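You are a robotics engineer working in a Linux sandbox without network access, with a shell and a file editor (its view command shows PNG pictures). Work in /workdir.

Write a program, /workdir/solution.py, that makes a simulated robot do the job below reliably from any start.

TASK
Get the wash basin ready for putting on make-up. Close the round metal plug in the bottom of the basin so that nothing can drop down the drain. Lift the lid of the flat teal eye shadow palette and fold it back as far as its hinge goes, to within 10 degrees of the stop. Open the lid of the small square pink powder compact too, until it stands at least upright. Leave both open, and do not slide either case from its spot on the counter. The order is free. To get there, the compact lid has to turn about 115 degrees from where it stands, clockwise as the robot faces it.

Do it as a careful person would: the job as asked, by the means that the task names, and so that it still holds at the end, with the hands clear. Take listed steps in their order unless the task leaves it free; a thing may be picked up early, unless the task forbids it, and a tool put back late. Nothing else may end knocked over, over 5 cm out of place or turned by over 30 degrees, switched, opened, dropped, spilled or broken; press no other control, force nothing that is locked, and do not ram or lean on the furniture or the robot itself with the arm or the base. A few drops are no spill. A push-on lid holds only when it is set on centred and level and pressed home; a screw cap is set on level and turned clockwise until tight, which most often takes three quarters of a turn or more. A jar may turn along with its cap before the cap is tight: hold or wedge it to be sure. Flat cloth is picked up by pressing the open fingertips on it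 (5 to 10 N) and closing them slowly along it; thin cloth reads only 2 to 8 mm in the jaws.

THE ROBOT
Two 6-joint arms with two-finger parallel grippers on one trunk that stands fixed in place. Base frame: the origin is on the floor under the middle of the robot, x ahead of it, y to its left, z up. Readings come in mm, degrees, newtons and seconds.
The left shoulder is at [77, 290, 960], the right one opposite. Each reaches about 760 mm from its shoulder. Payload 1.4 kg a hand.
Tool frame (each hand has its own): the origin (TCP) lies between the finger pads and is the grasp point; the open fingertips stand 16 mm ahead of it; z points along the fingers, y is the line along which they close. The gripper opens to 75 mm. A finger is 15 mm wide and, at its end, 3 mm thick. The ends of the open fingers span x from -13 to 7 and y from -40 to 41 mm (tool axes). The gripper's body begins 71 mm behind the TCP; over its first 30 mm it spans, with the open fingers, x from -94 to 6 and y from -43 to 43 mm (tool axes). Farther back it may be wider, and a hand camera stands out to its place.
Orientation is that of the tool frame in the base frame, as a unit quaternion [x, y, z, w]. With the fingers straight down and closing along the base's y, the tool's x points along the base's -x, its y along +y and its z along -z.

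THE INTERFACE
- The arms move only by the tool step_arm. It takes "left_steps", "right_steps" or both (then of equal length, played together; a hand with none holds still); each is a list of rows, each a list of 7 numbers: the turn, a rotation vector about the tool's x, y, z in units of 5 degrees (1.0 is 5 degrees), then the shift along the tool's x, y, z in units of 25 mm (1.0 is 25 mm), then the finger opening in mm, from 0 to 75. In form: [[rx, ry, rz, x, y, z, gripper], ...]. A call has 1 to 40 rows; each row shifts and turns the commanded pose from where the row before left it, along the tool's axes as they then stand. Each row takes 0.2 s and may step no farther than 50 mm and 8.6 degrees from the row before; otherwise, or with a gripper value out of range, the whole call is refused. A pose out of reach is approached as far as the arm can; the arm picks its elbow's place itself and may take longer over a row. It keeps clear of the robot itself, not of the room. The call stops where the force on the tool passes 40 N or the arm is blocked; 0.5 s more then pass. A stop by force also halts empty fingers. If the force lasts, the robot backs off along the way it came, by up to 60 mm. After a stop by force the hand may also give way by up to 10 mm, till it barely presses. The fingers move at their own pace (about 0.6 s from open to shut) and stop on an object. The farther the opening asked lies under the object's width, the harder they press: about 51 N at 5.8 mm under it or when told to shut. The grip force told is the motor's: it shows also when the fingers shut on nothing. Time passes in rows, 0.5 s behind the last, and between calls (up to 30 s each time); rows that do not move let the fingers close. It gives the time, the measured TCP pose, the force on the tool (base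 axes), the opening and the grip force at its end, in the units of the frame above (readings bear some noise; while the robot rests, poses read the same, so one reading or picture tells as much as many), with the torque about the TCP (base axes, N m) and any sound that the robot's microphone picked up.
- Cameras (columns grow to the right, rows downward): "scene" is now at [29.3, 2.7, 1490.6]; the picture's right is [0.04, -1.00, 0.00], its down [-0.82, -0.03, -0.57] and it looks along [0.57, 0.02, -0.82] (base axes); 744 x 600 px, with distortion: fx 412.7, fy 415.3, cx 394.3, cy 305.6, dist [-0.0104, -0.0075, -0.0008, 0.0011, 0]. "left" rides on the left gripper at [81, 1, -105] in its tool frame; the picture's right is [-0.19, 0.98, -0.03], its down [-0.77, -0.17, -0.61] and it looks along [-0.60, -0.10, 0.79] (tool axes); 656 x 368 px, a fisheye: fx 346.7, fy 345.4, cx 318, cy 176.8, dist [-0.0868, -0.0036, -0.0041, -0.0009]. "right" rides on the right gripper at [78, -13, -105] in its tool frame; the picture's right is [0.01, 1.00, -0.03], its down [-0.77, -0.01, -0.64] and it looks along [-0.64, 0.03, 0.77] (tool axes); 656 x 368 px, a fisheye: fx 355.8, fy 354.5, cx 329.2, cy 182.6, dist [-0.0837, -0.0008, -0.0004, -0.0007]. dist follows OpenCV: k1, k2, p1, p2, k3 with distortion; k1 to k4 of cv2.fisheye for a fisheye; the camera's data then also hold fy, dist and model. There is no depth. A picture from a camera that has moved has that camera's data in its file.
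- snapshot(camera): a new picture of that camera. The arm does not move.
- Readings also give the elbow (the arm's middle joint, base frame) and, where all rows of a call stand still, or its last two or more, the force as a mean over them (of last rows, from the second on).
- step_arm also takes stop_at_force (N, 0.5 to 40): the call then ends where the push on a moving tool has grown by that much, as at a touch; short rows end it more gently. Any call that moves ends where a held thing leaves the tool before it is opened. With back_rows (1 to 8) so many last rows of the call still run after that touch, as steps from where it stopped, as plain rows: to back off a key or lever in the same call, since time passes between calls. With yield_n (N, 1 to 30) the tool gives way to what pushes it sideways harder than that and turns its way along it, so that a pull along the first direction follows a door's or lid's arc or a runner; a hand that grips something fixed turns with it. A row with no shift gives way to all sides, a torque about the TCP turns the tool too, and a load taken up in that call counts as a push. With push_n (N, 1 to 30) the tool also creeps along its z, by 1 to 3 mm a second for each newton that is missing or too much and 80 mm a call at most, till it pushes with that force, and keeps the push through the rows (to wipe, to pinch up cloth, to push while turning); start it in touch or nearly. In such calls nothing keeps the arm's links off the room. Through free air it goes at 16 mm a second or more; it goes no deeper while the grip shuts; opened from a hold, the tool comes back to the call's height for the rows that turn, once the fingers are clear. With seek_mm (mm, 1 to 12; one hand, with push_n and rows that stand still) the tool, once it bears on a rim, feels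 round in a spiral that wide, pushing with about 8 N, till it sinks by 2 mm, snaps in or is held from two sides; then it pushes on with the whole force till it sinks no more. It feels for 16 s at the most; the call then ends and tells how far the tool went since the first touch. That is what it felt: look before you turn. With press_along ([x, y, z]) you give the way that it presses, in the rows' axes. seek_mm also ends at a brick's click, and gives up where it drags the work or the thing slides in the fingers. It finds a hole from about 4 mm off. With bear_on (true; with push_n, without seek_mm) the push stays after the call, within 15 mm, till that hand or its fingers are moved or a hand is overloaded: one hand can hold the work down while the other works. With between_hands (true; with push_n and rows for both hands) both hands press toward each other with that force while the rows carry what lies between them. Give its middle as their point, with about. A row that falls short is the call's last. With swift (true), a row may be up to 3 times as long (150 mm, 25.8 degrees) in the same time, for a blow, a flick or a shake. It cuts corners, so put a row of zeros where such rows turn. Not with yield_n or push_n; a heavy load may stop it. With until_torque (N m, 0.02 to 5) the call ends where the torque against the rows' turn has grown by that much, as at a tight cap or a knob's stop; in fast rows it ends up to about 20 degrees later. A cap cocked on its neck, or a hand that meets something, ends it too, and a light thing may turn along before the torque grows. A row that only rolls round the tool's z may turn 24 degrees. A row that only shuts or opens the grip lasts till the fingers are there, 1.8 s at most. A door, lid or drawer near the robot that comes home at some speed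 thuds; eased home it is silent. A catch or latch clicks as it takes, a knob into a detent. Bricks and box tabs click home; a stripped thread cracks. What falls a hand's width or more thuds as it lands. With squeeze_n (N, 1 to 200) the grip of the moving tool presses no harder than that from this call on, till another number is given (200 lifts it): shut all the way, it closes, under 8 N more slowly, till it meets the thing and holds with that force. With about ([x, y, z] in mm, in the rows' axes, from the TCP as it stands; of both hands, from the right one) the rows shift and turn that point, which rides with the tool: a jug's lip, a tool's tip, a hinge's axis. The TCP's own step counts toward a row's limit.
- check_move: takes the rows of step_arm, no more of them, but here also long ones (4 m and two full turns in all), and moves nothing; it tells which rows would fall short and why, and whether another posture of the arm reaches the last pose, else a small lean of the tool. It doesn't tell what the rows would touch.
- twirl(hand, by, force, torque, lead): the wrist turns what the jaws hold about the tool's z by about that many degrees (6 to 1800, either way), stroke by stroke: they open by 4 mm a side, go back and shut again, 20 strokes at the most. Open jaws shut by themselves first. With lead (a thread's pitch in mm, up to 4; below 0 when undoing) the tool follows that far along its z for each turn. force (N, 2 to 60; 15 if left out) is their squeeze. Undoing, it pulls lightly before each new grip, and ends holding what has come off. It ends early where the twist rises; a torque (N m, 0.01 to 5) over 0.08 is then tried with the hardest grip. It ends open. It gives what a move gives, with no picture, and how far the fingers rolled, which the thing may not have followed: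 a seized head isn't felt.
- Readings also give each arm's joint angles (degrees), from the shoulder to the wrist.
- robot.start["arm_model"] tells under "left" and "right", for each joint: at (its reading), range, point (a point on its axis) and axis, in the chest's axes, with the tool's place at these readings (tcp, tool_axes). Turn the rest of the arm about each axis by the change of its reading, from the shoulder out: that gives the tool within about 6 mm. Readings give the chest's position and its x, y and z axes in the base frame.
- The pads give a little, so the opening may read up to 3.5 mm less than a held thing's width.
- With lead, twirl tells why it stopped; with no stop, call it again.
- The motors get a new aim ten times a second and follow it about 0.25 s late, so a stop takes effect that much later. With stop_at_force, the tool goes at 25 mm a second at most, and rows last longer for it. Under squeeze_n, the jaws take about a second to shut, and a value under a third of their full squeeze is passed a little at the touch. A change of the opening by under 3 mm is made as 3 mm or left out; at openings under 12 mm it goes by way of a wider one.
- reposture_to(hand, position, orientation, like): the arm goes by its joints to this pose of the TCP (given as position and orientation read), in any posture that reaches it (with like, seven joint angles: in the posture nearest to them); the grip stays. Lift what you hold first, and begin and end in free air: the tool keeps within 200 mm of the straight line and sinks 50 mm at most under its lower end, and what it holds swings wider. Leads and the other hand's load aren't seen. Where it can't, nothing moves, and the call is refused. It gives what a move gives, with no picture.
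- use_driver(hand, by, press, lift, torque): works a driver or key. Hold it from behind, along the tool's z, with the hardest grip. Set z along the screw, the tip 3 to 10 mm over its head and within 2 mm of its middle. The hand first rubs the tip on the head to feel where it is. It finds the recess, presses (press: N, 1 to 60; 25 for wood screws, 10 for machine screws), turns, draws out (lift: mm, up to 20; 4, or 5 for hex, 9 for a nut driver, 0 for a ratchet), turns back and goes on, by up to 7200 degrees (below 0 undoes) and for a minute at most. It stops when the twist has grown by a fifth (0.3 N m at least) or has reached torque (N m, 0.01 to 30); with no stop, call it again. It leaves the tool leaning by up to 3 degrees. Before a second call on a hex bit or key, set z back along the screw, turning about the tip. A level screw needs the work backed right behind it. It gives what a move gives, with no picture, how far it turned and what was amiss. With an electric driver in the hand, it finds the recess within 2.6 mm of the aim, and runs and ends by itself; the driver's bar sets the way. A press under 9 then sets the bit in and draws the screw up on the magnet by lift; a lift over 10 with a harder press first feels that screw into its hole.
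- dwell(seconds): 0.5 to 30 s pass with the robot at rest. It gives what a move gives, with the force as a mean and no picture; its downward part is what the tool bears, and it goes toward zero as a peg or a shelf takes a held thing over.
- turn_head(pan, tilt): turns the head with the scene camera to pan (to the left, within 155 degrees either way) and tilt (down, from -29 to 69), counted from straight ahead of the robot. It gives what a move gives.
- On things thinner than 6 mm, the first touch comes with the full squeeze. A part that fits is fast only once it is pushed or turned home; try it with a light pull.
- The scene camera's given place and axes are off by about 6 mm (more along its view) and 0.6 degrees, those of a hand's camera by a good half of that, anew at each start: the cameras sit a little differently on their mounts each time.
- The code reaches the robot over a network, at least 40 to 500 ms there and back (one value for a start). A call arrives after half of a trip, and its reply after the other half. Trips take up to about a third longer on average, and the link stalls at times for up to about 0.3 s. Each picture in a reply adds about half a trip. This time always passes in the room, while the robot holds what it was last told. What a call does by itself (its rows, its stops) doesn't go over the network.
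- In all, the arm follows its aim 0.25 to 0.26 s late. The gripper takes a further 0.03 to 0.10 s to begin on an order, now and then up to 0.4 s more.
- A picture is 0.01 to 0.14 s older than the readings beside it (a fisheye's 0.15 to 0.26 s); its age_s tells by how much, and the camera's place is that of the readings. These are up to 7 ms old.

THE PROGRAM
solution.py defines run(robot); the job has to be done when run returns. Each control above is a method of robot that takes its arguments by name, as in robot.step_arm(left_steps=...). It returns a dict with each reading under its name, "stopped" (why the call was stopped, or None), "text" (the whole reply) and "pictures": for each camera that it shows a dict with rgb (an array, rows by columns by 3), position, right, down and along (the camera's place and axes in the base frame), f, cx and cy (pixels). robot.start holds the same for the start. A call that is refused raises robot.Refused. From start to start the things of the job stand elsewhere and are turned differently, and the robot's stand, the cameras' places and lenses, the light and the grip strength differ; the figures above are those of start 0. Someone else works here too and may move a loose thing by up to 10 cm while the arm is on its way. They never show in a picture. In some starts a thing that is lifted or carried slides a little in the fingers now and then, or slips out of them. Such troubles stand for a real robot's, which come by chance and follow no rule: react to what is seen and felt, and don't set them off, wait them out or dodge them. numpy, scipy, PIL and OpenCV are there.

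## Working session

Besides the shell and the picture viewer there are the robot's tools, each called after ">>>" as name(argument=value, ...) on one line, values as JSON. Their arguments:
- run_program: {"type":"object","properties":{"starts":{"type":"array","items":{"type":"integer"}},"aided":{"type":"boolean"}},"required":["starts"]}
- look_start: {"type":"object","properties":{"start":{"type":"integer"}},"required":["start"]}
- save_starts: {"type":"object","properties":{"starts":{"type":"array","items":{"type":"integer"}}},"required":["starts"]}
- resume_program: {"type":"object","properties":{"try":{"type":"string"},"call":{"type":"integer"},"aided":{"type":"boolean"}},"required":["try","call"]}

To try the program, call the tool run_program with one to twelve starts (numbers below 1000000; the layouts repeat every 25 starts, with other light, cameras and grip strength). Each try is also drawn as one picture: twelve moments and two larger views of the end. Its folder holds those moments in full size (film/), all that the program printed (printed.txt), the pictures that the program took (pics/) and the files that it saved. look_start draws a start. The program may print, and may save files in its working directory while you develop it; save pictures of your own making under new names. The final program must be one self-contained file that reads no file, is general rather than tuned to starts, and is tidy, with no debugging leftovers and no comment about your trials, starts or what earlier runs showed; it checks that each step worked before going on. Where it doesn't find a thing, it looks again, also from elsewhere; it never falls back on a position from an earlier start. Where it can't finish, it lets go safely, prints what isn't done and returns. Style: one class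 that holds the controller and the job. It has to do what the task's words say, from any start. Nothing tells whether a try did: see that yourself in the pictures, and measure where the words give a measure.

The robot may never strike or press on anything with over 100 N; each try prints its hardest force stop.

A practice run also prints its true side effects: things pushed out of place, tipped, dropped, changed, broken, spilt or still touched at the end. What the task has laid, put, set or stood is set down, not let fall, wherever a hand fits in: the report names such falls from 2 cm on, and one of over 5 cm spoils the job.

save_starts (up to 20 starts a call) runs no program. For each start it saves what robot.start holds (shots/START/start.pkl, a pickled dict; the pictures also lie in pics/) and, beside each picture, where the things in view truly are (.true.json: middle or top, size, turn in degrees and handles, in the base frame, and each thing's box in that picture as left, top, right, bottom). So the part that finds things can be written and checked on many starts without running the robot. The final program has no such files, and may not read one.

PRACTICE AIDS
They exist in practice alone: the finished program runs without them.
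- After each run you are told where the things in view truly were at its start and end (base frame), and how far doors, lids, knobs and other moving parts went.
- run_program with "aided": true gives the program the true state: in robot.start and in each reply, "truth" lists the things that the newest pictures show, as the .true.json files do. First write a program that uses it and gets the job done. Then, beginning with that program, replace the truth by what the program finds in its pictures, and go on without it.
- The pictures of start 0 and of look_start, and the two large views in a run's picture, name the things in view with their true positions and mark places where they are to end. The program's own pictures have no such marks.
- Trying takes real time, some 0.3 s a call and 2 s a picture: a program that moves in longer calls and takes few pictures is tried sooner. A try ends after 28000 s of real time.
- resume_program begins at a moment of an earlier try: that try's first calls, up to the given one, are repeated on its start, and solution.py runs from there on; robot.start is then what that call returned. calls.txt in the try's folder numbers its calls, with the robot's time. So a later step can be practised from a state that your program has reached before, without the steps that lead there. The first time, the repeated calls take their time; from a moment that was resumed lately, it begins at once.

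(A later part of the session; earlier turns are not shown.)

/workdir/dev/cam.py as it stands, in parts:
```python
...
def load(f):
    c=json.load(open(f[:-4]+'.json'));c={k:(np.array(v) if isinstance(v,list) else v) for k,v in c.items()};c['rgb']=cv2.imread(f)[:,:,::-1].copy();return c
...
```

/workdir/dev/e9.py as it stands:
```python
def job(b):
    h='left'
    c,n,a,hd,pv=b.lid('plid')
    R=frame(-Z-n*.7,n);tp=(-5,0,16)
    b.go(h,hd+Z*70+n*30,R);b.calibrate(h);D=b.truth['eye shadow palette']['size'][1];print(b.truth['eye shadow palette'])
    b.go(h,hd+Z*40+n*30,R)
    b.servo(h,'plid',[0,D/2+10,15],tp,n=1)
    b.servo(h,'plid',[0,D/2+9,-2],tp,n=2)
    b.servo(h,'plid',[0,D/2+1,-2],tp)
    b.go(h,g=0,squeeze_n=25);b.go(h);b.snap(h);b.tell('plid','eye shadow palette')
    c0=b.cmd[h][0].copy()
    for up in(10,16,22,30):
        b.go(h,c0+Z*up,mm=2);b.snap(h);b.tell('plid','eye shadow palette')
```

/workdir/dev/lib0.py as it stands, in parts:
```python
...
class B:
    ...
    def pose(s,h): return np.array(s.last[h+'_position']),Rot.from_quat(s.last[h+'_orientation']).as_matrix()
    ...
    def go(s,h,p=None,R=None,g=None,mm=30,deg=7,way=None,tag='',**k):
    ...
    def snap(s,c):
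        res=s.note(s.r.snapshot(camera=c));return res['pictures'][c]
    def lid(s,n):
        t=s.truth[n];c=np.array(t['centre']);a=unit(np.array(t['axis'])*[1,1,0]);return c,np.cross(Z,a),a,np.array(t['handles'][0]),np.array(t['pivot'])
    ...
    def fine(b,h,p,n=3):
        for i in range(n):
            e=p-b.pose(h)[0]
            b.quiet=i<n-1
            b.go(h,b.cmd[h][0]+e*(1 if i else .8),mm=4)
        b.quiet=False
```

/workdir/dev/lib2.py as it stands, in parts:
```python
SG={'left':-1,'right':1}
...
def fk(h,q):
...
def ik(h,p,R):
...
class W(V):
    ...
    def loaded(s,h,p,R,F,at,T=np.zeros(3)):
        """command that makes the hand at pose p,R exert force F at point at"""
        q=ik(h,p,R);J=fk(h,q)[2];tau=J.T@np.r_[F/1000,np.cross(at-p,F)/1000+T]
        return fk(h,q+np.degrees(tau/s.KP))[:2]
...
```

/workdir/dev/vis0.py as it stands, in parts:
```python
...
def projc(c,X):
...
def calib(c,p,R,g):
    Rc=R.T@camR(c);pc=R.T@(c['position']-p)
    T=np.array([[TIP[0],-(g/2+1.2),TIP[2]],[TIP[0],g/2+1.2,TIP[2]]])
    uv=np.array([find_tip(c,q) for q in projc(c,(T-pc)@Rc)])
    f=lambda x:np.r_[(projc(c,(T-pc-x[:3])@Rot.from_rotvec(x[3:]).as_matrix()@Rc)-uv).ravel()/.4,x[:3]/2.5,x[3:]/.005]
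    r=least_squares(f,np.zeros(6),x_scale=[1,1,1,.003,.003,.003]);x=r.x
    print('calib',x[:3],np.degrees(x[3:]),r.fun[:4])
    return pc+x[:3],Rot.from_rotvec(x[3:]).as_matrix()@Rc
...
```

```bash
cd /workdir && dev/last '5p;9p;12p;$p'
```

```text
1  t 3.5 p [656.1 198.4 899.2] err [-28.2  -2.8  13.2] [0.1 1.6 0.8] F [-3.2, -1.1, -0.6] g 74.9 None
   TEXT left hand out of reach, approached as far as the arm can: row 14 (row 14: the arm is stretched; short by 30.0 mm and 2.0 degrees)
ntact_force: [0.4, -0.3, 0.0]
right_torque: [0.01, 0.04, 0.0]
right_gripper_width: 74.9
right_finger_force: 0.1
right_joint angles: [42.0, 12.4, 0.0, 89.0, 78.4, 90.2, 41.8]
right_elbow: [116.9, -249.0, 1218.0]
left joints allow a turn about the tool's z of: [30.0, -20.0]
chest position: [-0.1, 0.1, 960.0]
chest axes: [[1.0, 0.0, 0.0], [0.0, 1.0, 0.0], [0.0, 0.0, 1.0]]
head pan, tilt: [-5.9, 53.3]
ABORT
runs/026_start5 1 3.5 s step_arm
```

View /workdir/dev/t.png

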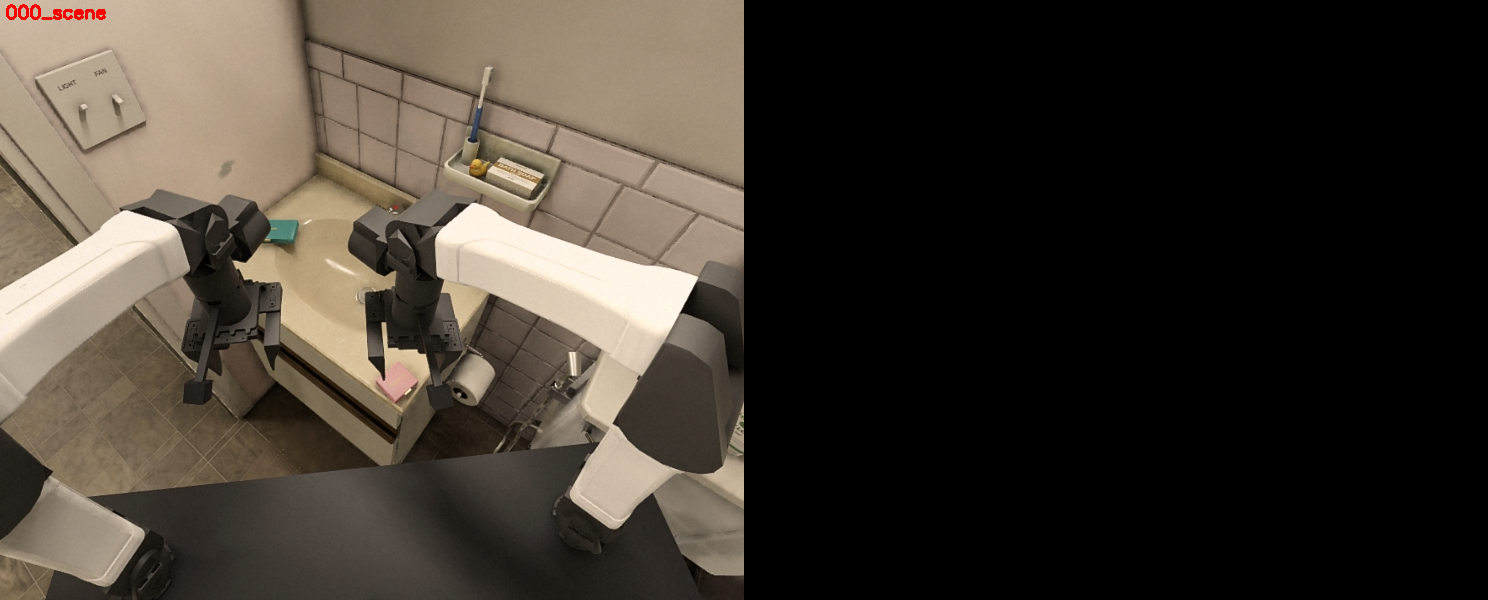

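>>> run_program(starts=[23], aided=true)

```text
start 23: the program ran to its end; ended at 42 s after 42 calls; force stops 0; side effects: palette was pushed out of place; basin is still touched; picture: runs/027_start23/film.png
truly, at the start (base frame, mm): basin stopper middle [700.0, 42.0, 709.0], slid to 14.0 (shut 0.0, open 14.0); compact lid middle [638.0, 289.0, 824.0], turned to -0.0 degrees (shut 0.0, open 115.0); compact lid middle [705.0, -204.0, 821.0], turned to -0.0 degrees (shut 0.0, open 115.0); bathroom light switch middle [456.0, 392.0, 1211.0], turned to 50.0 degrees (shut 0.0, open 50.0); fan switch middle [508.0, 388.0, 1201.0], turned to -0.0 degrees (shut 0.0, open 50.0); tip-out tray middle [501.0, 97.0, 673.0], turned to -0.0 degrees (shut 0.0, open 40.0)
truly, at the end (base frame, mm): basin stopper middle [700.0, 42.0, 709.0], slid to 14.0 (shut 0.0, open 14.0); compact lid middle [693.0, 298.0, 824.0], turned to -0.0 degrees (shut 0.0, open 115.0); compact lid middle [705.0, -204.0, 821.0], turned to -0.0 degrees (shut 0.0, open 115.0); eye shadow palette middle [693.0, 298.0, 814.0], turned -68.0 degrees; tip-out tray middle [501.0, 97.0, 673.0], turned to -0.0 degrees (shut 0.0, open 40.0); hot basin tap middle [854.0, 56.0, 855.0], turned to 0.0 degrees (shut 0.0, open 120.0); drain lift rod middle [867.0, 0.0, 877.0], slid to -0.0 (shut 0.0, open 20.0); cold basin tap middle [846.0, -53.0, 855.0], turned to 0.0 degrees (shut 0.0, open 120.0); fan switch middle [508.0, 388.0, 1201.0], turned to -0.0 degrees (shut 0.0, open 50.0); bathroom light switch middle [456.0, 392.0, 1211.0], turned to 50.0 degrees (shut 0.0, open 50.0)
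truly, parts that move: basin stopper slides from 0 (shut) to 14 (open) mm: 14 at the start, 14 to 14 on the way, 14 at the end; compact lid turns from 0 (shut) to 115 (open) degrees: -0 at the start, -0 to -0 on the way, -0 at the end; compact lid turns from 0 (shut) to 115 (open) degrees: -0 at the start, -0 to -0 on the way, -0 at the end; bathroom light switch turns from 0 (shut) to 50 (open) degrees: 50 at the start, 50 to 50 on the way, 50 at the end; fan switch turns from 0 (shut) to 50 (open) degrees: -0 at the start, -0 to -0 on the way, -0 at the end; tip-out tray turns from 0 (shut) to 40 (open) degrees: -0 at the start, -0 to -0 on the way, -0 at the end; hot basin tap turns from 0 (shut) to 120 (open) degrees: 0 at the start, 0 to 0 on the way, 0 at the end; drain lift rod slides from 0 (shut) to 20 (open) mm: -0 at the start, -0 to -0 on the way, -0 at the end
8.1 None
      centre [693.0, 298.0, 824.0] now -0.0 | centre [693.0, 298.0, 814.0] yaw -68.0 tilt 2 | 
35  t 37.2 p [637.4 267.6 814.4] err [53.1  0.4 59.2] [  0.2 -13.3   1. ] F [0.9, -0.2, 8.2] g 8.1 None
      centre [693.0, 298.0, 824.0] now -0.0 | centre [693.0, 298.0, 814.0] yaw -68.0 tilt 2 | 
37  t 38.5 p [637.  267.4 815. ] err [52.7  0.2 53.8] [  0.1 -13.3   0.8] F [6.0, 0.2, 4.6] g 8.1 None
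      centre [693.0, 298.0, 824.0] now -0.0 | centre [693.0, 298.0, 814.0] yaw -68.0 tilt 2 | 
39  t 39.9 p [636.6 267.1 814.9] err [52.3 -0.1 47.7] [  0.2 -13.2   0.9] F [5.4, -0.3, 3.6] g 8.1 None
      centre [693.0, 298.0, 824.0] now -0.0 | centre [693.0, 298.0, 814.0] yaw -68.0 tilt 2 | 
41  t 41.4 p [636.3 267.2 815. ] err [52.   0.  39.8] [  0.2 -13.    0.8] F [8.7, 0.3, -0.4] g 8.1 None
      centre [693.0, 298.0, 824.0] now -0.0 | centre [693.0, 298.0, 814.0] yaw -68.0 tilt 2 |
```

```bash
cd /workdir && dev/last '5p;9p;12p;$p'
```

```text
1  t 3.2 p [567.9 265.5 894.8] err [-3.5 -2.5  0.8] [-0.4  0.3 -0.3] F [-5.7, 0.9, -0.2] g 75.0 None
calib [-5.8  2.   4.9] [-0.1 -0.1 -0.1] [ 0.4  0.1 -0.3  0. ]
{'name': 'eye shadow palette', 'centre': [638.0, 289.0, 814.0], 'size': [140.0, 75.0, 12.0], 'yaw': -72.0, 'tilt': 2, 'foot_top_z': [806.0, 822.0], 'n': 3}
3  t 4.4 p [573.8 265.  870.7] err [ 2.4 -3.   6.7] [-0.5 -0.7 -0.3] F [1.0, -0.8, 2.1] g 75.0 None
   see 116 0.22 true-read [-11.6  -6.8   3.2] [ 1.9 -3.1  1.3] tip a,n,z [-6.4 75.7 34. ]
7  t 8.6 p [594.1 276.8 846.7] err [ 3.3 -2.3  5.6] [-0.  -0.6  0. ] F [1.5, -0.1, 1.2] g 75.0 None
   see 104 0.23 true-read [-10.3  -4.3   3.2] [ 1.4 -3.2  0.4] tip a,n,z [ 0.6 50.9 10. ]
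11  t 12.3 p [597.2 275.6 834.3] err [12.1 -0.  21.9] [ 0.1 -3.1  0.2] F [2.6, -1.1, 4.5] g 75.0 None
   see 93 0.2 true-read [-9.7 -1.4  3.8] [ 1.7 -3.1  0.5] tip a,n,z [ 1.6 51.4 -1.6]
15  t 15.9 p [600.8 274.6 832.5] err [28.8  4.4 38.4] [ 1.2 -7.2  0.6] F [1.7, -0.1, 7.2] g 75.0 None
   see 78 0.19 true-read [-9.8 -0.5  4.3] [ 1.8 -3.1  1.2] tip a,n,z [ 1.6 51.2 -2.3]
19  t 19.3 p [612.7 275.3 831.1] err [33.8  5.  55.9] [ 1.7 -9.   1.2] F [-4.4, 0.7, 10.9] g 75.0 None
   see 80 0.19 true-read [-9.5 -1.4  5.1] [ 2.  -3.1  1.8] tip a,n,z [ 0.9 50.9 -2.7]
23  t 22.7 p [626.1 276.8 829.3] err [50.8  7.2 72.3] [  2.6 -13.2   1.7] F [-4.3, 0.1, 13.3] g 75.0 None
   see 46 0.25 true-read [-7.5  4.6  5.8] [ 0.5 -3.6 -4. ] tip a,n,z [ 4.7 47.6 -4.1]
27  t 25.9 p [635.2 275.6 827.9] err [60.8 13.6 87.1] [  3.3 -15.5   2.3] F [-2.6, 2.4, 15.9] g 75.0 None
   see 37 0.25 true-read [-6.3  1.2  8.6] [0.2 1.4 0.5] tip a,n,z [ 1.4 48.4 -3. ]
31  t 29.1 p [635.5 274.6 816.5] err [51.2  7.4 71.3] [  3.1 -13.5   1.6] F [-6.7, 0.1, 11.4] g 75.0 None
32  t 34.6 p [637.6 267.2 813.9] err [53.3  0.  68.7] [  0.2 -13.4   0.8] F [-4.6, 1.5, 11.5] g 8.1 None
33  t 35.5 p [637.6 267.2 813.9] err [53.3  0.  68.7] [  0.3 -13.4   0.9] F [-4.5, 0.7, 12.5] g 8.1 None
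      centre [693.0, 298.0, 824.0] now -0.0 | centre [693.0, 298.0, 814.0] yaw -68.0 tilt 2 | 
35  t 37.2 p [637.4 267.6 814.4] err [53.1  0.4 59.2] [  0.2 -13.3   1. ] F [0.9, -0.2, 8.2] g 8.1 None
      centre [693.0, 298.0, 824.0] now -0.0 | centre [693.0, 298.0, 814.0] yaw -68.0 tilt 2 | 
37  t 38.5 p [637.  267.4 815. ] err [52.7  0.2 53.8] [  0.1 -13.3   0.8] F [6.0, 0.2, 4.6] g 8.1 None
      centre [693.0, 298.0, 824.0] now -0.0 | centre [693.0, 298.0, 814.0] yaw -68.0 tilt 2 | 
39  t 39.9 p [636.6 267.1 814.9] err [52.3 -0.1 47.7] [  0.2 -13.2   0.9] F [5.4, -0.3, 3.6] g 8.1 None
      centre [693.0, 298.0, 824.0] now -0.0 | centre [693.0, 298.0, 814.0] yaw -68.0 tilt 2 | 
41  t 41.4 p [636.3 267.2 815. ] err [52.   0.  39.8] [  0.2 -13.    0.8] F [8.7, 0.3, -0.4] g 8.1 None
      centre [693.0, 298.0, 824.0] now -0.0 | centre [693.0, 298.0, 814.0] yaw -68.0 tilt 2 | 
runs/027_start23 42 41.5 s snapshot
```

```bash
cd /workdir && dev/last '7,8p;10p;$p' > /dev/null
```

```text
(no output)
```

View /workdir/dev/t.png

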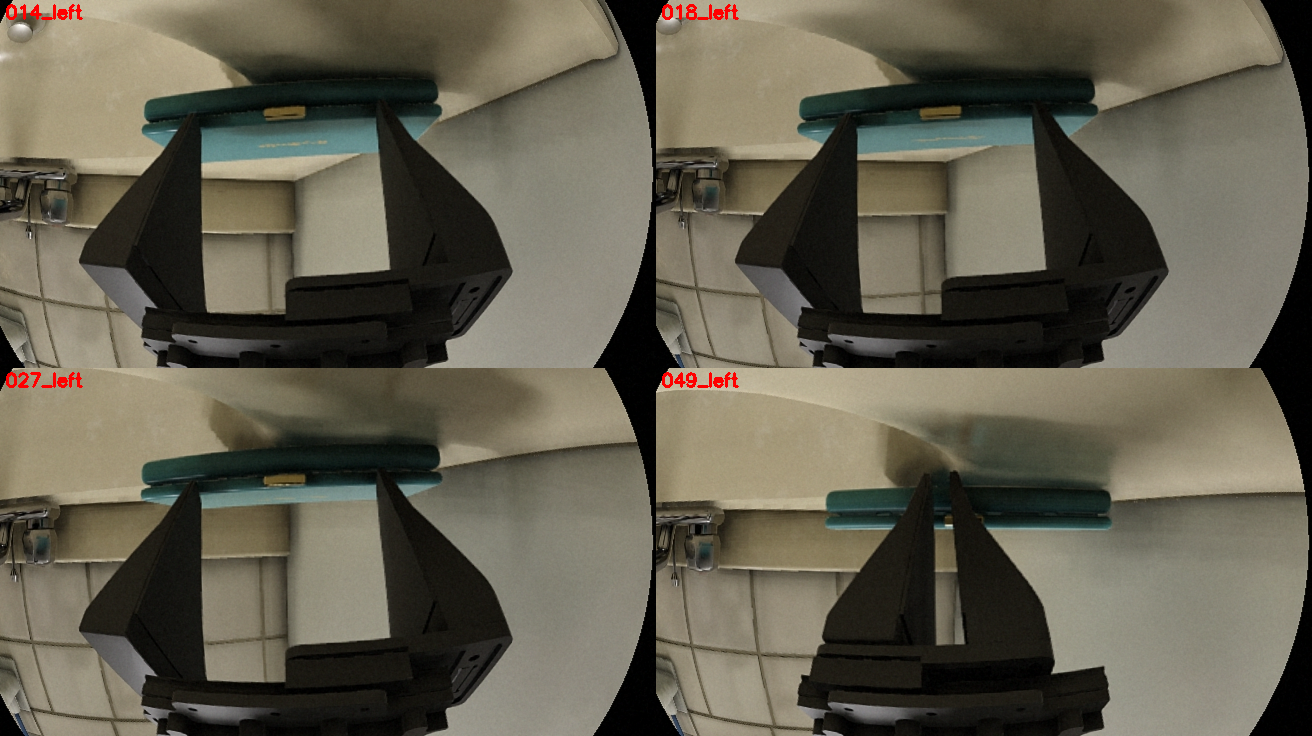

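```bash
cd /workdir && cat > dev/c1.py <<'E'
exec(open('/workdir/dev/lib0.py').read());exec(open('/workdir/dev/vis0.py').read())
import io,contextlib
for h in('left','right'):
    O=[];PC=[];tiles=[]
    for s in range(25):
        d=pickle.load(open(f'/workdir/shots/{s}/start.pkl','rb'));c=d['pictures'][h]
        p=np.array(d[h+'_position']);R=Rot.from_quat(d[h+'_orientation']).as_matrix()
        with contextlib.redirect_stdout(io.StringIO()): pc,Rc=calib(c,p,R,d[h+'_gripper_width'])
        pc0=R.T@(c['position']-p);O.append(Rc.T@(pc-pc0));PC.append(np.r_[pc0,pc,c['f']])
        if s<6:
            for sg in(-1,1):
                uv=projc(c,(np.array([5.5,sg*38.7,16])-pc)@Rc);x,y=np.round(uv).astype(int)
                t=cv2.resize((255*(c['rgb'][y-8:y+22,x-12:x+12,::-1]/255.)**.5).astype(np.uint8),None,fx=5,fy=5,interpolation=cv2.INTER_CUBIC)
                cv2.circle(t,tuple(np.round((uv-[x-12,y-8]+.5)*5).astype(int)),2,(0,0,255),-1);tiles.append(t)
    O=np.array(O);print(h,'median',np.median(O,0),'std',O.std(0));print(O[:,2]);print(np.median(PC,0),np.std(PC,0))
    cv2.imwrite(f'/workdir/dev/t_{h}.png',np.hstack(tiles))
cv2.imwrite('/workdir/dev/t.png',np.vstack([cv2.imread(f'/workdir/dev/t_{h}.png') for h in('left','right')]))
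E
python dev/c1.py
```

```text
left median [1.8 0.8 4. ] std [2.5 2.7 8.4]
[  4.    4.3  18.1   8.7  -8.7   2.2   3.4   4.2 -13.3   9.2  -1.6   1.1  13.    4.5   9.1   2.4   0.7   7.2  -4.1 -20.9   2.7   6.7   7.4   4.9 -12.2]
[  83.3    7.3 -109.4   80.2    9.5 -104.5  354.2] [ 3.1  3.4  1.7  6.1  4.1  7.3 11.9]
right median [-0.5  1.1  1.9] std [1.9 2.3 6.1]
[  3.1  -8.6   7.1   9.5  -1.3   1.5   9.3   7.    3.8   3.9 -13.4   0.5   0.2  -1.5  17.8   1.9  -0.7  -6.1   4.3  -1.1   1.7   2.7  -2.5   5.    3.2]
[  84.8   -5.6 -107.8   82.7   -5.6 -107.   354.2] [ 2.6  4.1  1.9  3.6  5.2  5.3 11.9]
```

View /workdir/dev/t.png

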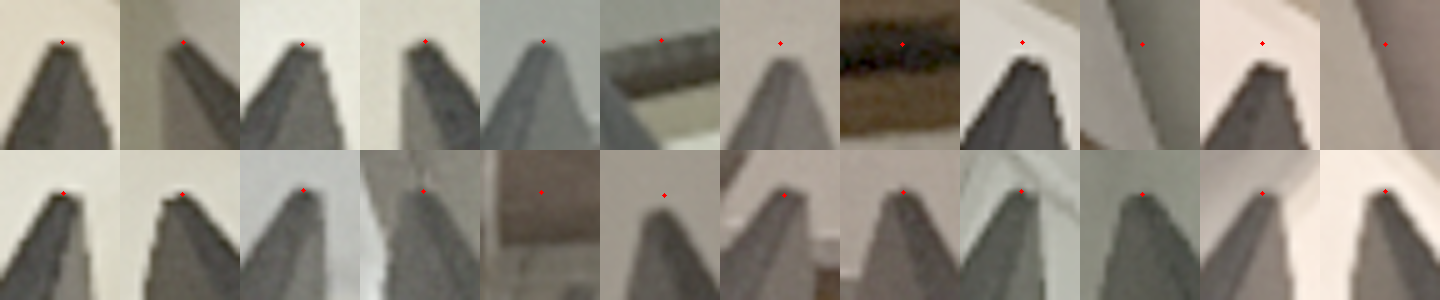

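```bash
cd /workdir && sed -i 's/(g\/2+1.2)/(g\/2+2.1)/; s/,g\/2+1.2,/,g\/2+2.1,/' dev/vis0.py && python - <<'E'
s=open('/workdir/dev/lib0.py').read()
s=s.replace("b.go(h,b.cmd[h][0]+e*(1 if i else .8),mm=4)","d=b.cmd[h][0]+e*(1 if i else .8)-p;b.go(h,p+d*min(1,16/np.linalg.norm(d)),mm=4)")
open('/workdir/dev/lib0.py','w').write(s)
s=open('/workdir/dev/e9.py').read()
s=s.replace("n*.7","n*.6").replace("D/2+10,15","D/2+16,15").replace("D/2+9,-2","D/2+14,-2")
open('/workdir/dev/e9.py','w').write(s)
E
dev/mk e9
```

```text
(no output)
```

>>> run_program(starts=[23], aided=true)

```text
start 23: the program ran to its end; ended at 37 s after 42 calls; force stops 0; side effects: the hand isn't clear of palette/lid; picture: runs/028_start23/film.png
truly, at the start (base frame, mm): basin stopper middle [700.0, 42.0, 709.0], slid to 14.0 (shut 0.0, open 14.0); compact lid middle [638.0, 289.0, 824.0], turned to -0.0 degrees (shut 0.0, open 115.0); compact lid middle [705.0, -204.0, 821.0], turned to -0.0 degrees (shut 0.0, open 115.0); bathroom light switch middle [456.0, 392.0, 1211.0], turned to 50.0 degrees (shut 0.0, open 50.0); fan switch middle [508.0, 388.0, 1201.0], turned to -0.0 degrees (shut 0.0, open 50.0); tip-out tray middle [501.0, 97.0, 673.0], turned to -0.0 degrees (shut 0.0, open 40.0)
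truly, at the end (base frame, mm): basin stopper middle [700.0, 42.0, 709.0], slid to 14.0 (shut 0.0, open 14.0); compact lid middle [655.0, 297.0, 824.0], turned to -0.0 degrees (shut 0.0, open 115.0); compact lid middle [705.0, -204.0, 821.0], turned to -0.0 degrees (shut 0.0, open 115.0); eye shadow palette middle [655.0, 297.0, 814.0], turned -70.0 degrees; tip-out tray middle [501.0, 97.0, 673.0], turned to -0.0 degrees (shut 0.0, open 40.0); hot basin tap middle [854.0, 56.0, 855.0], turned to 0.0 degrees (shut 0.0, open 120.0); fan switch middle [508.0, 388.0, 1201.0], turned to -0.0 degrees (shut 0.0, open 50.0); drain lift rod middle [867.0, 0.0, 877.0], slid to -0.0 (shut 0.0, open 20.0); bathroom light switch middle [456.0, 392.0, 1211.0], turned to 50.0 degrees (shut 0.0, open 50.0); cold basin tap middle [846.0, -53.0, 855.0], turned to 0.0 degrees (shut 0.0, open 120.0)
truly, parts that move: basin stopper slides from 0 (shut) to 14 (open) mm: 14 at the start, 14 to 14 on the way, 14 at the end; compact lid turns from 0 (shut) to 115 (open) degrees: -0 at the start, -0 to -0 on the way, -0 at the end; compact lid turns from 0 (shut) to 115 (open) degrees: -0 at the start, -0 to -0 on the way, -0 at the end; bathroom light switch turns from 0 (shut) to 50 (open) degrees: 50 at the start, 50 to 50 on the way, 50 at the end; fan switch turns from 0 (shut) to 50 (open) degrees: -0 at the start, -0 to -0 on the way, -0 at the end; tip-out tray turns from 0 (shut) to 40 (open) degrees: -0 at the start, -0 to -0 on the way, -0 at the end; hot basin tap turns from 0 (shut) to 120 (open) degrees: 0 at the start, 0 to 0 on the way, 0 at the end; drain lift rod slides from 0 (shut) to 20 (open) mm: -0 at the start, -0 to -0 on the way, -0 at the end
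0.0 None
      centre [655.0, 297.0, 824.0] now -0.0 | centre [655.0, 297.0, 814.0] yaw -70.0 tilt 2 | 
35  t 32.6 p [597.9 283.5 821.7] err [ 0.2 -1.4 -2.5] [-0.  -0.2 -0.1] F [-2.9, -0.9, -2.8] g 0.0 None
      centre [655.0, 297.0, 824.0] now -0.0 | centre [655.0, 297.0, 814.0] yaw -70.0 tilt 2 | 
37  t 34.0 p [595.5 283.8 822.1] err [-2.2 -1.1 -8.1] [ 0.1  0.6 -0.1] F [0.9, 0.0, -1.4] g 0.0 None
      centre [655.0, 297.0, 824.0] now -0.0 | centre [655.0, 297.0, 814.0] yaw -70.0 tilt 2 | 
39  t 35.3 p [594.  283.7 823.7] err [ -3.7  -1.2 -12.5] [ 0.1  1.2 -0. ] F [-0.1, -0.5, -1.9] g 0.0 None
      centre [655.0, 297.0, 824.0] now -0.0 | centre [655.0, 297.0, 814.0] yaw -70.0 tilt 2 | 
41  t 36.9 p [594.  283.8 831.6] err [ -3.7  -1.1 -12.6] [-0.   1.2 -0. ] F [5.0, -1.1, -3.0] g 0.0 None
      centre [655.0, 297.0, 824.0] now -0.0 | centre [655.0, 297.0, 814.0] yaw -70.0 tilt 2 |
```

```bash
cd /workdir && dev/last '8p;11p;13p;$p'
```

```text
1  t 3.2 p [568.1 265.4 895. ] err [-3.3 -2.6  1. ] [-0.4  0.4 -0.1] F [-8.1, 1.5, -1.4] g 75.0 None
calib [-3.1  2.2  1.3] [-0.1 -0.1  0. ] [ 0.2 -0.1 -0.1  0.1]
{'name': 'eye shadow palette', 'centre': [638.0, 289.0, 814.0], 'size': [140.0, 75.0, 12.0], 'yaw': -72.0, 'tilt': 2, 'foot_top_z': [806.0, 822.0], 'n': 3}
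3  t 4.4 p [573.1 265.4 870.1] err [ 1.7 -2.6  6.1] [-0.5 -0.4 -0.1] F [0.7, -0.6, 1.3] g 75.0 None
   see 111 0.2 true-read [-7.6 -5.3  2.5] [ 1.7 -3.3  0.9] tip a,n,z [-5.7 73.2 32.4]
7  t 8.2 p [585.5 274.  849.3] err [ 0.6 -2.1  4.7] [-0.1 -0.4  0.2] F [-6.4, 0.8, 0.0] g 75.0 None
   see 103 0.24 true-read [-7.2 -4.5  2. ] [ 1.7 -3.1  1. ] tip a,n,z [-0.4 58.2 11. ]
11  t 11.7 p [583.1 274.3 828.6] err [ 2.4 -0.7  6.6] [-0.1 -0.4  0.2] F [5.9, -1.0, 0.7] g 75.0 None
   see 59 0.15 true-read [-6.5 -2.6  1.3] [ 1.7 -3.1  0.5] tip a,n,z [  2.1  59.1 -10.4]
15  t 14.2 p [580.9 272.3 827.9] err [-0.   0.4 -1.8] [-0.1  0.2 -0. ] F [4.2, 0.0, 0.5] g 75.0 None
   see 70 0.19 true-read [-5.6 -1.8 -0.3] [ 2.1 -3.3  1.9] tip a,n,z [  1.6  60.9 -12.7]
19  t 17.6 p [596.6 273.4 837.2] err [ 3.5 -2.9 13.5] [-0.3 -1.1  0.1] F [-2.9, 0.7, 3.1] g 75.0 None
   see 99 0.19 true-read [-6.2 -4.6  1.9] [ 1.9 -3.2  1.3] tip a,n,z [-2.9 47.7 -1.1]
23  t 20.4 p [600.8 275.1 836.8] err [11.2 -4.4 20.8] [ 0.  -2.9 -0.1] F [4.1, -2.7, 6.4] g 74.9 None
   see 102 0.18 true-read [-7.  -4.4  2.6] [ 1.8 -2.9  1.1] tip a,n,z [-3.6 47.8 -0.6]
27  t 23.0 p [604.  278.2 836.6] err [ 9.4 -3.7 22. ] [ 0.1 -3.  -0.1] F [-4.7, -0.8, 4.5] g 75.0 None
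   see 100 0.18 true-read [-6.1 -5.   3. ] [ 1.6 -3.   1. ] tip a,n,z [-3.2 47.6 -0.4]
31  t 25.6 p [607.5 279.8 836.9] err [ 9.8 -5.1 22.7] [-0.  -3.3  0. ] F [-6.6, -1.3, 3.9] g 75.0 None
32  t 30.1 p [600.7 283.1 820.7] err [ 3.  -1.8  6.5] [ 0.1 -1.  -0.1] F [-3.4, -0.2, 0.0] g 0.0 None
33  t 30.9 p [600.7 283.1 820.7] err [ 3.  -1.8  6.5] [ 0.1 -1.  -0.1] F [-3.8, 0.1, 0.6] g 0.0 None
      centre [655.0, 297.0, 824.0] now -0.0 | centre [655.0, 297.0, 814.0] yaw -70.0 tilt 2 | 
35  t 32.6 p [597.9 283.5 821.7] err [ 0.2 -1.4 -2.5] [-0.  -0.2 -0.1] F [-2.9, -0.9, -2.8] g 0.0 None
      centre [655.0, 297.0, 824.0] now -0.0 | centre [655.0, 297.0, 814.0] yaw -70.0 tilt 2 | 
37  t 34.0 p [595.5 283.8 822.1] err [-2.2 -1.1 -8.1] [ 0.1  0.6 -0.1] F [0.9, 0.0, -1.4] g 0.0 None
      centre [655.0, 297.0, 824.0] now -0.0 | centre [655.0, 297.0, 814.0] yaw -70.0 tilt 2 | 
39  t 35.3 p [594.  283.7 823.7] err [ -3.7  -1.2 -12.5] [ 0.1  1.2 -0. ] F [-0.1, -0.5, -1.9] g 0.0 None
      centre [655.0, 297.0, 824.0] now -0.0 | centre [655.0, 297.0, 814.0] yaw -70.0 tilt 2 | 
41  t 36.9 p [594.  283.8 831.6] err [ -3.7  -1.1 -12.6] [-0.   1.2 -0. ] F [5.0, -1.1, -3.0] g 0.0 None
      centre [655.0, 297.0, 824.0] now -0.0 | centre [655.0, 297.0, 814.0] yaw -70.0 tilt 2 | 
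runs/028_start23 42 37.0 s snapshot
```

```bash
cd /workdir && ls runs/*/log.pkl | head; cat > dev/a3.py <<'E'
for f in('lib0','vis0','lib1','lib2'): exec(open(f'/workdir/dev/{f}.py').read())
np.set_printoptions(precision=2)
L=pickle.load(open('/workdir/runs/010_start20/log.pkl','rb'))
pq=pc=None
for l in L[28:68]:
    qc=ik(l['h'],*l['cmd']);q=ik(l['h'],*l['pose'])
    if pq is not None: print('dq',q-pq,'err',qc-q)
    pq=q
E
python dev/a3.py
```

```text
runs/009_start20/log.pkl
runs/010_start20/log.pkl
runs/011_start20/log.pkl
runs/012_start20/log.pkl
runs/013_start20/log.pkl
runs/014_start20/log.pkl
runs/015_start20/log.pkl
runs/016_start20/log.pkl
runs/017_start20/log.pkl
runs/018_start20/log.pkl
dq [ 0.83 -0.71 -1.23  4.08 -0.07 -3.33] err [ 0.3  -0.94 -0.3   0.16  0.09 -0.44]
dq [ 0.26 -0.06  0.61  0.05  3.2   2.62] err [ 0.04  0.33  0.38 -0.11  0.55  0.34]
dq [-0.87  0.03 -0.11 -2.16 -1.46 -0.35] err [-0.41 -0.75  0.02 -0.5  -0.34 -0.61]
dq [ 0.02 -0.1   0.13 -0.15  0.03  0.01] err [-0.22 -0.45  0.09 -0.16 -0.18 -0.42]
dq [ 0.06  0.1  -0.1   0.26  0.05 -0.05] err [-0.08 -0.35  0.39 -0.21 -0.02 -0.17]
dq [ 0.17 -0.03  0.35  0.18  0.09  0.07] err [-0.05 -0.12  0.24 -0.19  0.09 -0.03]
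dq [ 0.05  0.01  0.08  0.02 -0.03  0.05] err [ 0.1   0.06  0.37 -0.02  0.33  0.12]
dq [ 0.17 -0.11  0.31 -0.07  0.43  0.18] err [0.14 0.37 0.25 0.26 0.09 0.14]
dq [0.15 0.12 0.23 0.26 0.05 0.16] err [0.19 0.45 0.22 0.19 0.25 0.19]
dq [0.1  0.29 0.15 0.29 0.02 0.08] err [0.29 0.36 0.27 0.1  0.43 0.31]
dq [ 0.16  0.13 -0.03  0.22  0.25  0.06] err [0.32 0.43 0.5  0.09 0.37 0.44]
dq [0.55 0.16 0.24 0.37 0.44 0.58] err [-0.03  0.47  0.47 -0.08  0.13  0.06]
dq [ 0.04  0.21  0.19 -0.03  0.01 -0.09] err [0.13 0.46 0.48 0.14 0.32 0.35]
dq [0.09 0.36 0.51 0.47 0.05 0.11] err [ 0.24  0.3   0.17 -0.13  0.48  0.44]
dq [-0.07  0.06 -0.04  0.02  0.11  0.05] err [ 0.11  0.04  0.01 -0.35  0.16  0.19]
dq [-0.22 -0.05  0.01 -0.15 -0.16 -0.23] err [ 0.13 -0.11 -0.2  -0.4   0.12  0.22]
dq [ 0.11  0.08 -0.19 -0.1   0.06  0.11] err [-0.18 -0.39 -0.2  -0.5  -0.13 -0.09]
dq [-0.18 -0.06 -0.29 -0.31 -0.14 -0.17] err [-0.21 -0.53 -0.11 -0.39 -0.19 -0.13]
dq [-0.08 -0.05 -0.43 -0.06 -0.18 -0.1 ] err [-0.33 -0.68  0.12 -0.53 -0.21 -0.23]
dq [-0.2  -0.03 -0.04 -0.12 -0.17 -0.1 ] err [-0.32 -0.86 -0.04 -0.61 -0.24 -0.33]
dq [-0.15 -0.31 -0.14 -0.46 -0.19 -0.17] err [-0.37 -0.75 -0.11 -0.35 -0.24 -0.36]
dq [-0.26  0.12 -0.5   0.05 -0.25 -0.24] err [-0.32 -1.07  0.19 -0.6  -0.2  -0.32]
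dq [-0.42 -0.62  0.2  -0.66 -0.38 -0.32] err [-0.1  -0.65 -0.21 -0.14 -0.02 -0.19]
dq [-0.12  0.03 -0.42  0.14 -0.04 -0.12] err [-0.18 -0.88  0.   -0.48 -0.18 -0.27]
dq [-0.13 -0.13 -0.45 -0.07 -0.17  0.12] err [-0.25 -0.95  0.25 -0.61 -0.2  -0.59]
dq [-0.11 -0.08 -0.09 -0.01 -0.18 -0.59] err [-0.34 -1.07  0.14 -0.8  -0.23 -0.2 ]
dq [ 0.02 -0.26  0.24 -0.45  0.01  0.02] err [-0.17 -0.61  0.11 -0.16 -0.04 -0.02]
dq [ 0.1   0.04 -0.07  0.17  0.08 -0.01] err [-0.07 -0.45  0.38 -0.13  0.08  0.18]
dq [ 0.1   0.11 -0.07  0.44 -0.02 -0.04] err [ 0.03 -0.36  0.65 -0.37  0.3   0.42]
dq [ 0.05 -0.04  0.13 -0.06  0.11  0.05] err [ 0.19 -0.12  0.73 -0.11  0.39  0.57]
dq [ 0.31 -0.04  0.55  0.2   0.38  0.43] err [ 0.08  0.12  0.37 -0.11  0.21  0.34]
dq [ 0.09  0.1   0.33  0.4  -0.01  0.09] err [ 0.19  0.22  0.24 -0.32  0.42  0.45]
dq [ 0.36  0.06 -0.03  0.1   0.42  0.27] err [ 0.03  0.36  0.47 -0.22  0.2   0.39]
dq [0.   0.27 0.34 0.11 0.02 0.01] err [ 0.23  0.28  0.34 -0.13  0.38  0.58]
dq [ 0.28  0.06  0.34 -0.08  0.24  0.29] err [0.15 0.42 0.19 0.15 0.34 0.49]
dq [ 0.12  0.3  -0.01  0.44  0.01 -0.01] err [ 0.23  0.32  0.4  -0.09  0.52  0.69]
dq [0.23 0.23 0.27 0.19 0.25 0.25] err [ 0.19  0.29  0.33 -0.08  0.48  0.64]
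dq [ 0.16  0.11 -0.04  0.18  0.37  0.52] err [ 0.23  0.38  0.57 -0.06  0.31  0.32]
dq [ -6.81   6.78  -1.88 -51.03  -0.77  -2.35] err [-0.32  0.49  0.19 -0.5  -0.06 -0.38]
```

```bash
cd /workdir && cat >> dev/lib2.py <<'E'
def jq(b,h): return (np.delete(b.last[h+'_joint angles'],2)*2+ik(h,*b.pose(h)))/3
def force(b,h,tp=(0,0,16)):
    """force that the hand exerts at tool point tp, from the joint errors"""
    q=jq(b,h);p,R,J,_=fk(h,q);Jp=(J[:3]+np.cross(J[3:].T,R@tp).T)/1000
    tau=np.radians(ik(h,*b.cmd[h])-q)*W.KP;w=1/np.array([.4,1,.5,.06,.06,.06])
    return np.linalg.lstsq(Jp.T*w[:,None],tau*w,rcond=None)[0]
W.force=force;W.q=jq
PLAY={h:np.array([[-.27,-.85,-.2,-.45,-.22,-.3],[.2,.42,.4,.1,.3,.35]]) for h in SG}
def step(b,h,p,R,tp=(0,0,0),mm=4,**k):
    """one friction-compensated move of tool point tp to p"""
    tp=np.array(tp,float);q=jq(b,h);qt=ik(h,p-R@tp,R);e0=ik(h,*b.cmd[h])-q;lo,hi=PLAY[h]
    d=qt-q;mv=np.abs(d)>np.array([.5,.5,.12,.08,.08,.5])
    pp,RR,J,_=fk(h,q);Jp=(J[:3]+np.cross(J[3:].T,RR@tp).T)*np.pi/180
    free=np.array([0,0,1,1,1,0.]);pm,Rm=b.pose(h)
    d=d*mv;p1,R1=fk(h,q+d)[:2];rest=p-(p1+R1@tp)-(pm-pp)
    A=Jp*free;d=d+A.T@np.linalg.solve(A@A.T+np.eye(3)*.3,rest)
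    e=np.where(d>.06,hi,np.where(d<-.06,lo,np.clip(e0,lo+.1,hi-.1)))
    n=max(1,int(np.ceil(np.linalg.norm(p-pp-RR@tp)/mm)))
    r=b.go(h,way=[fk(h,q+e+d*min(1,i/n))[:2] for i in range(1,n+3)],mm=45,deg=8,**k)
    q1=jq(b,h);e1=ik(h,*b.cmd[h])-q1
    for j in range(6):
        s=int(d[j]>0)
        if abs(d[j])>.06 and ((q1[j]-q[j])*np.sign(d[j])>.12 or abs(d[j])>.2): PLAY[h][s,j]+=np.clip(.7*(e1[j]-PLAY[h][s,j]),-.6,.6)
    return r
def fine(b,h,p,n=4,R=None,tp=(0,0,0),tol=.8):
    if R is None: R=b.pose(h)[1]
    b.quiet=True;o=[]
    for i in range(n):
        step(b,h,p,R,tp);pm,Rm=b.pose(h);e=pm+Rm@tp-p;o.append(e)
        if np.linalg.norm(e)<tol: break
    b.quiet=False;print('   fine',*o)
W.step=step;W.fine=fine
E
cat > dev/e10.py <<'E'
def job(b):
    h='left'
    b.snap('left');b.grip[h]=0
    c,n,a,hd,pv=b.lid('clid')
    p,R=b.pose(h)
    b.cmd[h]=fk(h,b.q(h)+[0.15,3.21,2.5,12.3,-0.7,0.77])[:2]
    b.quiet=True;M=np.array([a,n,Z])
    for F in (0,2,3,4,5,6,7,8,9,10,11):
        r=b.go(h,way=[b.loaded(h,p,R,-Z*10-n*F,p+R@[5,0,16])]*3,mm=4);b.snap(h)
        print(F,M@(b.pose(h)[0]-p),M@b.force(h,(5,0,16)),M@(b.truth['clid']['centre']-c))
        if np.linalg.norm(b.pose(h)[0]-p)>18:break
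    p,R=b.pose(h);b.go(h,p+Z*25,R,mm=8);b.go(h,p+Z*25+n*25-a*15,R,mm=8);b.go(h,p-Z*22+n*25-a*15,R,mm=8)
    p,R=b.pose(h)
    for F in (0,3,4,5,6,7,8,9,10,11,12,13):
        r=b.go(h,way=[b.loaded(h,p,R,-Z*6+n*F,p+R@[5,0,16])]*3,mm=4)
        print(F,M@(b.pose(h)[0]-p),M@b.force(h,(5,0,16)))
        if np.linalg.norm(b.pose(h)[0]-p)>25:break
    b.snap(h)
E
dev/mk e10
```

```text
(no output)
```

>>> resume_program(try="022_start20", call=239, aided=true)

```text
start 20: the program ran to its end; ended at 225 s after 16 calls; force stops 0; side effects: the hand isn't clear of compact/lid; picture: runs/029_start20/film.png
truly, at the start (base frame, mm): basin stopper middle [558.0, -75.0, 695.0], slid to 14.0 (shut 0.0, open 14.0); compact lid middle [651.0, 222.0, 808.0], turned to -0.0 degrees (shut 0.0, open 115.0); compact lid middle [282.0, -99.0, 806.0], turned to -0.0 degrees (shut 0.0, open 115.0); bath soap box middle [509.0, -349.0, 1049.0], turned -138.0 degrees; soap pump middle [473.0, -282.0, 967.0], slid to -0.0 (shut 0.0, open 12.0); soap bottle middle [467.0, -286.0, 869.0], turned -173.0 degrees; small rubber duck middle [551.0, -296.0, 1053.0], turned -168.0 degrees; sprayer trigger middle [232.0, -472.0, 679.0], turned to -0.0 degrees (shut 0.0, open 9.0); framed picture middle [111.0, -728.0, 915.0], turned -138.0 degrees; bidet sprayer middle [263.0, -492.0, 659.0], turned 132.0 degrees; body lotion bottle middle [68.0, -667.0, 834.0], turned -150.0 degrees; flush lever middle [108.0, -474.0, 679.0], turned to -0.0 degrees (shut 0.0, open 32.0); tip-out tray middle [452.0, 101.0, 659.0], turned to -0.0 degrees (shut 0.0, open 40.0); eye shadow palette middle [651.0, 222.0, 798.0], turned 173.0 degrees; powder compact middle [282.0, -100.0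, 797.0], turned 129.0 degrees; toothbrush middle [599.0, -296.0, 1124.0], turned -48.0 degrees
truly, at the end (base frame, mm): basin stopper middle [558.0, -75.0, 695.0], slid to 14.0 (shut 0.0, open 14.0); compact lid middle [651.0, 222.0, 808.0], turned to -0.0 degrees (shut 0.0, open 115.0); compact lid middle [308.0, -102.0, 806.0], turned to -0.0 degrees (shut 0.0, open 115.0); powder compact middle [308.0, -103.0, 797.0], turned 151.0 degrees; soap pump middle [473.0, -282.0, 967.0], slid to -0.0 (shut 0.0, open 12.0); soap bottle middle [467.0, -286.0, 869.0], turned -173.0 degrees; tip-out tray middle [452.0, 101.0, 659.0], turned to -0.0 degrees (shut 0.0, open 40.0); bath soap box middle [509.0, -349.0, 1049.0], turned -138.0 degrees; small rubber duck middle [551.0, -296.0, 1053.0], turned -168.0 degrees; cold basin tap middle [599.0, -245.0, 841.0], turned to 0.0 degrees (shut 0.0, open 120.0); drain lift rod middle [651.0, -220.0, 864.0], slid to -0.0 (shut 0.0, open 20.0); toothbrush middle [599.0, -296.0, 1124.0], turned -48.0 degrees; hot basin tap middle [681.0, -171.0, 841.0], turned to 0.0 degrees (shut 0.0, open 120.0); toilet roll middle [343.0, -315.0, 528.0], turned 132.0 degrees; sprayer trigger middle [232.0, -472.0, 679.0], turned to -0.0 degrees (shut 0.0, open 9.0); bidet sprayer middle [263.0, -492.0, 659.0], turned 132.0 degrees
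truly, parts that move: basin stopper slides from 0 (shut) to 14 (open) mm: 14 at the start, 14 to 14 on the way, 14 at the end; compact lid turns from 0 (shut) to 115 (open) degrees: -0 at the start, -0 to -0 on the way, -0 at the end; compact lid turns from 0 (shut) to 115 (open) degrees: -0 at the start, -0 to -0 on the way, -0 at the end; soap pump slides from 0 (shut) to 12 (open) mm: -0 at the start, -0 to -0 on the way, -0 at the end; sprayer trigger turns from 0 (shut) to 9 (open) degrees: -0 at the start, -0 to -0 on the way, -0 at the end; flush lever turns from 0 (shut) to 32 (open) degrees: -0 at the start, -0 to -0 on the way, -0 at the end; tip-out tray turns from 0 (shut) to 40 (open) degrees: -0 at the start, -0 to -0 on the way, -0 at the end; compact lid turns from 0 (shut) to 115 (open) degrees: 4.3 at the start, -0 to 4.3 on the way, -0 at the end
0 [1.3 0.6 0.2] [-1.2  0.  -9.4] [0. 0. 0.]
2 [ 1.6 -7.9  0.3] [-2.4 -0.3 -8.1] [0. 0. 0.]
3 [  0.7 -14.9   0.7] [-2.4 -0.1 -7.9] [0. 0. 0.]
4 [ -0.9 -21.9   1.1] [-1.3 -0.3 -9.2] [0. 0. 0.]
0 [ 1.2 -0.5 -1.2] [-0.3  0.1 -6.9]
3 [ -7.5  16.4 -17.3] [-2.6  1.4 -3.2]
4 [ -7.6  16.8 -17.3] [-2.1  2.3 -3.5]
```

```bash
cd /workdir && dev/last; dev/mk e9
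```

```text
0 [1.3 0.6 0.2] [-1.2  0.  -9.4] [0. 0. 0.]
2 [ 1.6 -7.9  0.3] [-2.4 -0.3 -8.1] [0. 0. 0.]
3 [  0.7 -14.9   0.7] [-2.4 -0.1 -7.9] [0. 0. 0.]
4 [ -0.9 -21.9   1.1] [-1.3 -0.3 -9.2] [0. 0. 0.]
0 [ 1.2 -0.5 -1.2] [-0.3  0.1 -6.9]
3 [ -7.5  16.4 -17.3] [-2.6  1.4 -3.2]
4 [ -7.6  16.8 -17.3] [-2.1  2.3 -3.5]
runs/029_start20 255 224.8 s snapshot
```

>>> run_program(starts=[23], aided=true)

```text
start 23: the program ran to its end; ended at 44 s after 41 calls; force stops 0; side effects: palette/lid is still touched; picture: runs/030_start23/film.png
truly, at the start (base frame, mm): basin stopper middle [700.0, 42.0, 709.0], slid to 14.0 (shut 0.0, open 14.0); compact lid middle [638.0, 289.0, 824.0], turned to -0.0 degrees (shut 0.0, open 115.0); compact lid middle [705.0, -204.0, 821.0], turned to -0.0 degrees (shut 0.0, open 115.0); bathroom light switch middle [456.0, 392.0, 1211.0], turned to 50.0 degrees (shut 0.0, open 50.0); fan switch middle [508.0, 388.0, 1201.0], turned to -0.0 degrees (shut 0.0, open 50.0); tip-out tray middle [501.0, 97.0, 673.0], turned to -0.0 degrees (shut 0.0, open 40.0)
truly, at the end (base frame, mm): basin stopper middle [700.0, 42.0, 709.0], slid to 14.0 (shut 0.0, open 14.0); compact lid middle [652.0, 300.0, 828.0], turned to 0.0 degrees (shut 0.0, open 115.0); compact lid middle [705.0, -204.0, 821.0], turned to -0.0 degrees (shut 0.0, open 115.0); eye shadow palette middle [652.0, 300.0, 818.0], turned -70.0 degrees; tip-out tray middle [501.0, 97.0, 673.0], turned to -0.0 degrees (shut 0.0, open 40.0); hot basin tap middle [854.0, 56.0, 855.0], turned to 0.0 degrees (shut 0.0, open 120.0); drain lift rod middle [867.0, 0.0, 877.0], slid to -0.0 (shut 0.0, open 20.0); fan switch middle [508.0, 388.0, 1201.0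], turned to -0.0 degrees (shut 0.0, open 50.0); cold basin tap middle [846.0, -53.0, 855.0], turned to 0.0 degrees (shut 0.0, open 120.0); bathroom light switch middle [456.0, 392.0, 1211.0], turned to 50.0 degrees (shut 0.0, open 50.0)
truly, parts that move: basin stopper slides from 0 (shut) to 14 (open) mm: 14 at the start, 14 to 14 on the way, 14 at the end; compact lid turns from 0 (shut) to 115 (open) degrees: -0 at the start, -0 to -0 on the way, -0 at the end; compact lid turns from 0 (shut) to 115 (open) degrees: -0 at the start, -0 to -0 on the way, -0 at the end; bathroom light switch turns from 0 (shut) to 50 (open) degrees: 50 at the start, 50 to 50 on the way, 50 at the end; fan switch turns from 0 (shut) to 50 (open) degrees: -0 at the start, -0 to -0 on the way, -0 at the end; tip-out tray turns from 0 (shut) to 40 (open) degrees: -0 at the start, -0 to -0 on the way, -0 at the end; hot basin tap turns from 0 (shut) to 120 (open) degrees: 0 at the start, 0 to 0 on the way, 0 at the end; drain lift rod slides from 0 (shut) to 20 (open) mm: -0 at the start, -0 to -0 on the way, -0 at the end
16.5 None
      centre [661.0, 299.0, 824.0] now 0.0 | centre [662.0, 299.0, 814.0] yaw -70.0 tilt 2 | 
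34  t 39.4 p [611.3 283.9 833. ] err [-2.6 -0.9 -5.7] [-0.1  0.6 -0.1] F [-4.4, 0.1, -1.1] g 16.5 None
      centre [659.0, 299.0, 825.0] now 0.0 | centre [659.0, 299.0, 814.0] yaw -70.0 tilt 2 | 
36  t 40.8 p [608.7 284.4 834.9] err [-5.2 -0.4 -9.8] [-0.   1.5 -0. ] F [4.0, -1.2, -1.8] g 16.5 None
      centre [656.0, 300.0, 825.0] now 0.0 | centre [656.0, 299.0, 815.0] yaw -70.0 tilt 2 | 
38  t 42.1 p [606.4 284.3 836.3] err [ -7.5  -0.5 -14.4] [-0.   2.1 -0.1] F [-6.9, -0.6, -2.2] g 16.5 None
      centre [654.0, 300.0, 826.0] now 0.0 | centre [654.0, 300.0, 816.0] yaw -70.0 tilt 2 | 
40  t 43.7 p [604.9 284.5 839.3] err [ -9.   -0.3 -19.4] [ 0.   2.7 -0.1] F [1.3, -0.4, -3.0] g 16.5 None
      centre [652.0, 300.0, 828.0] now 0.0 | centre [652.0, 300.0, 818.0] yaw -70.0 tilt 3 |
```

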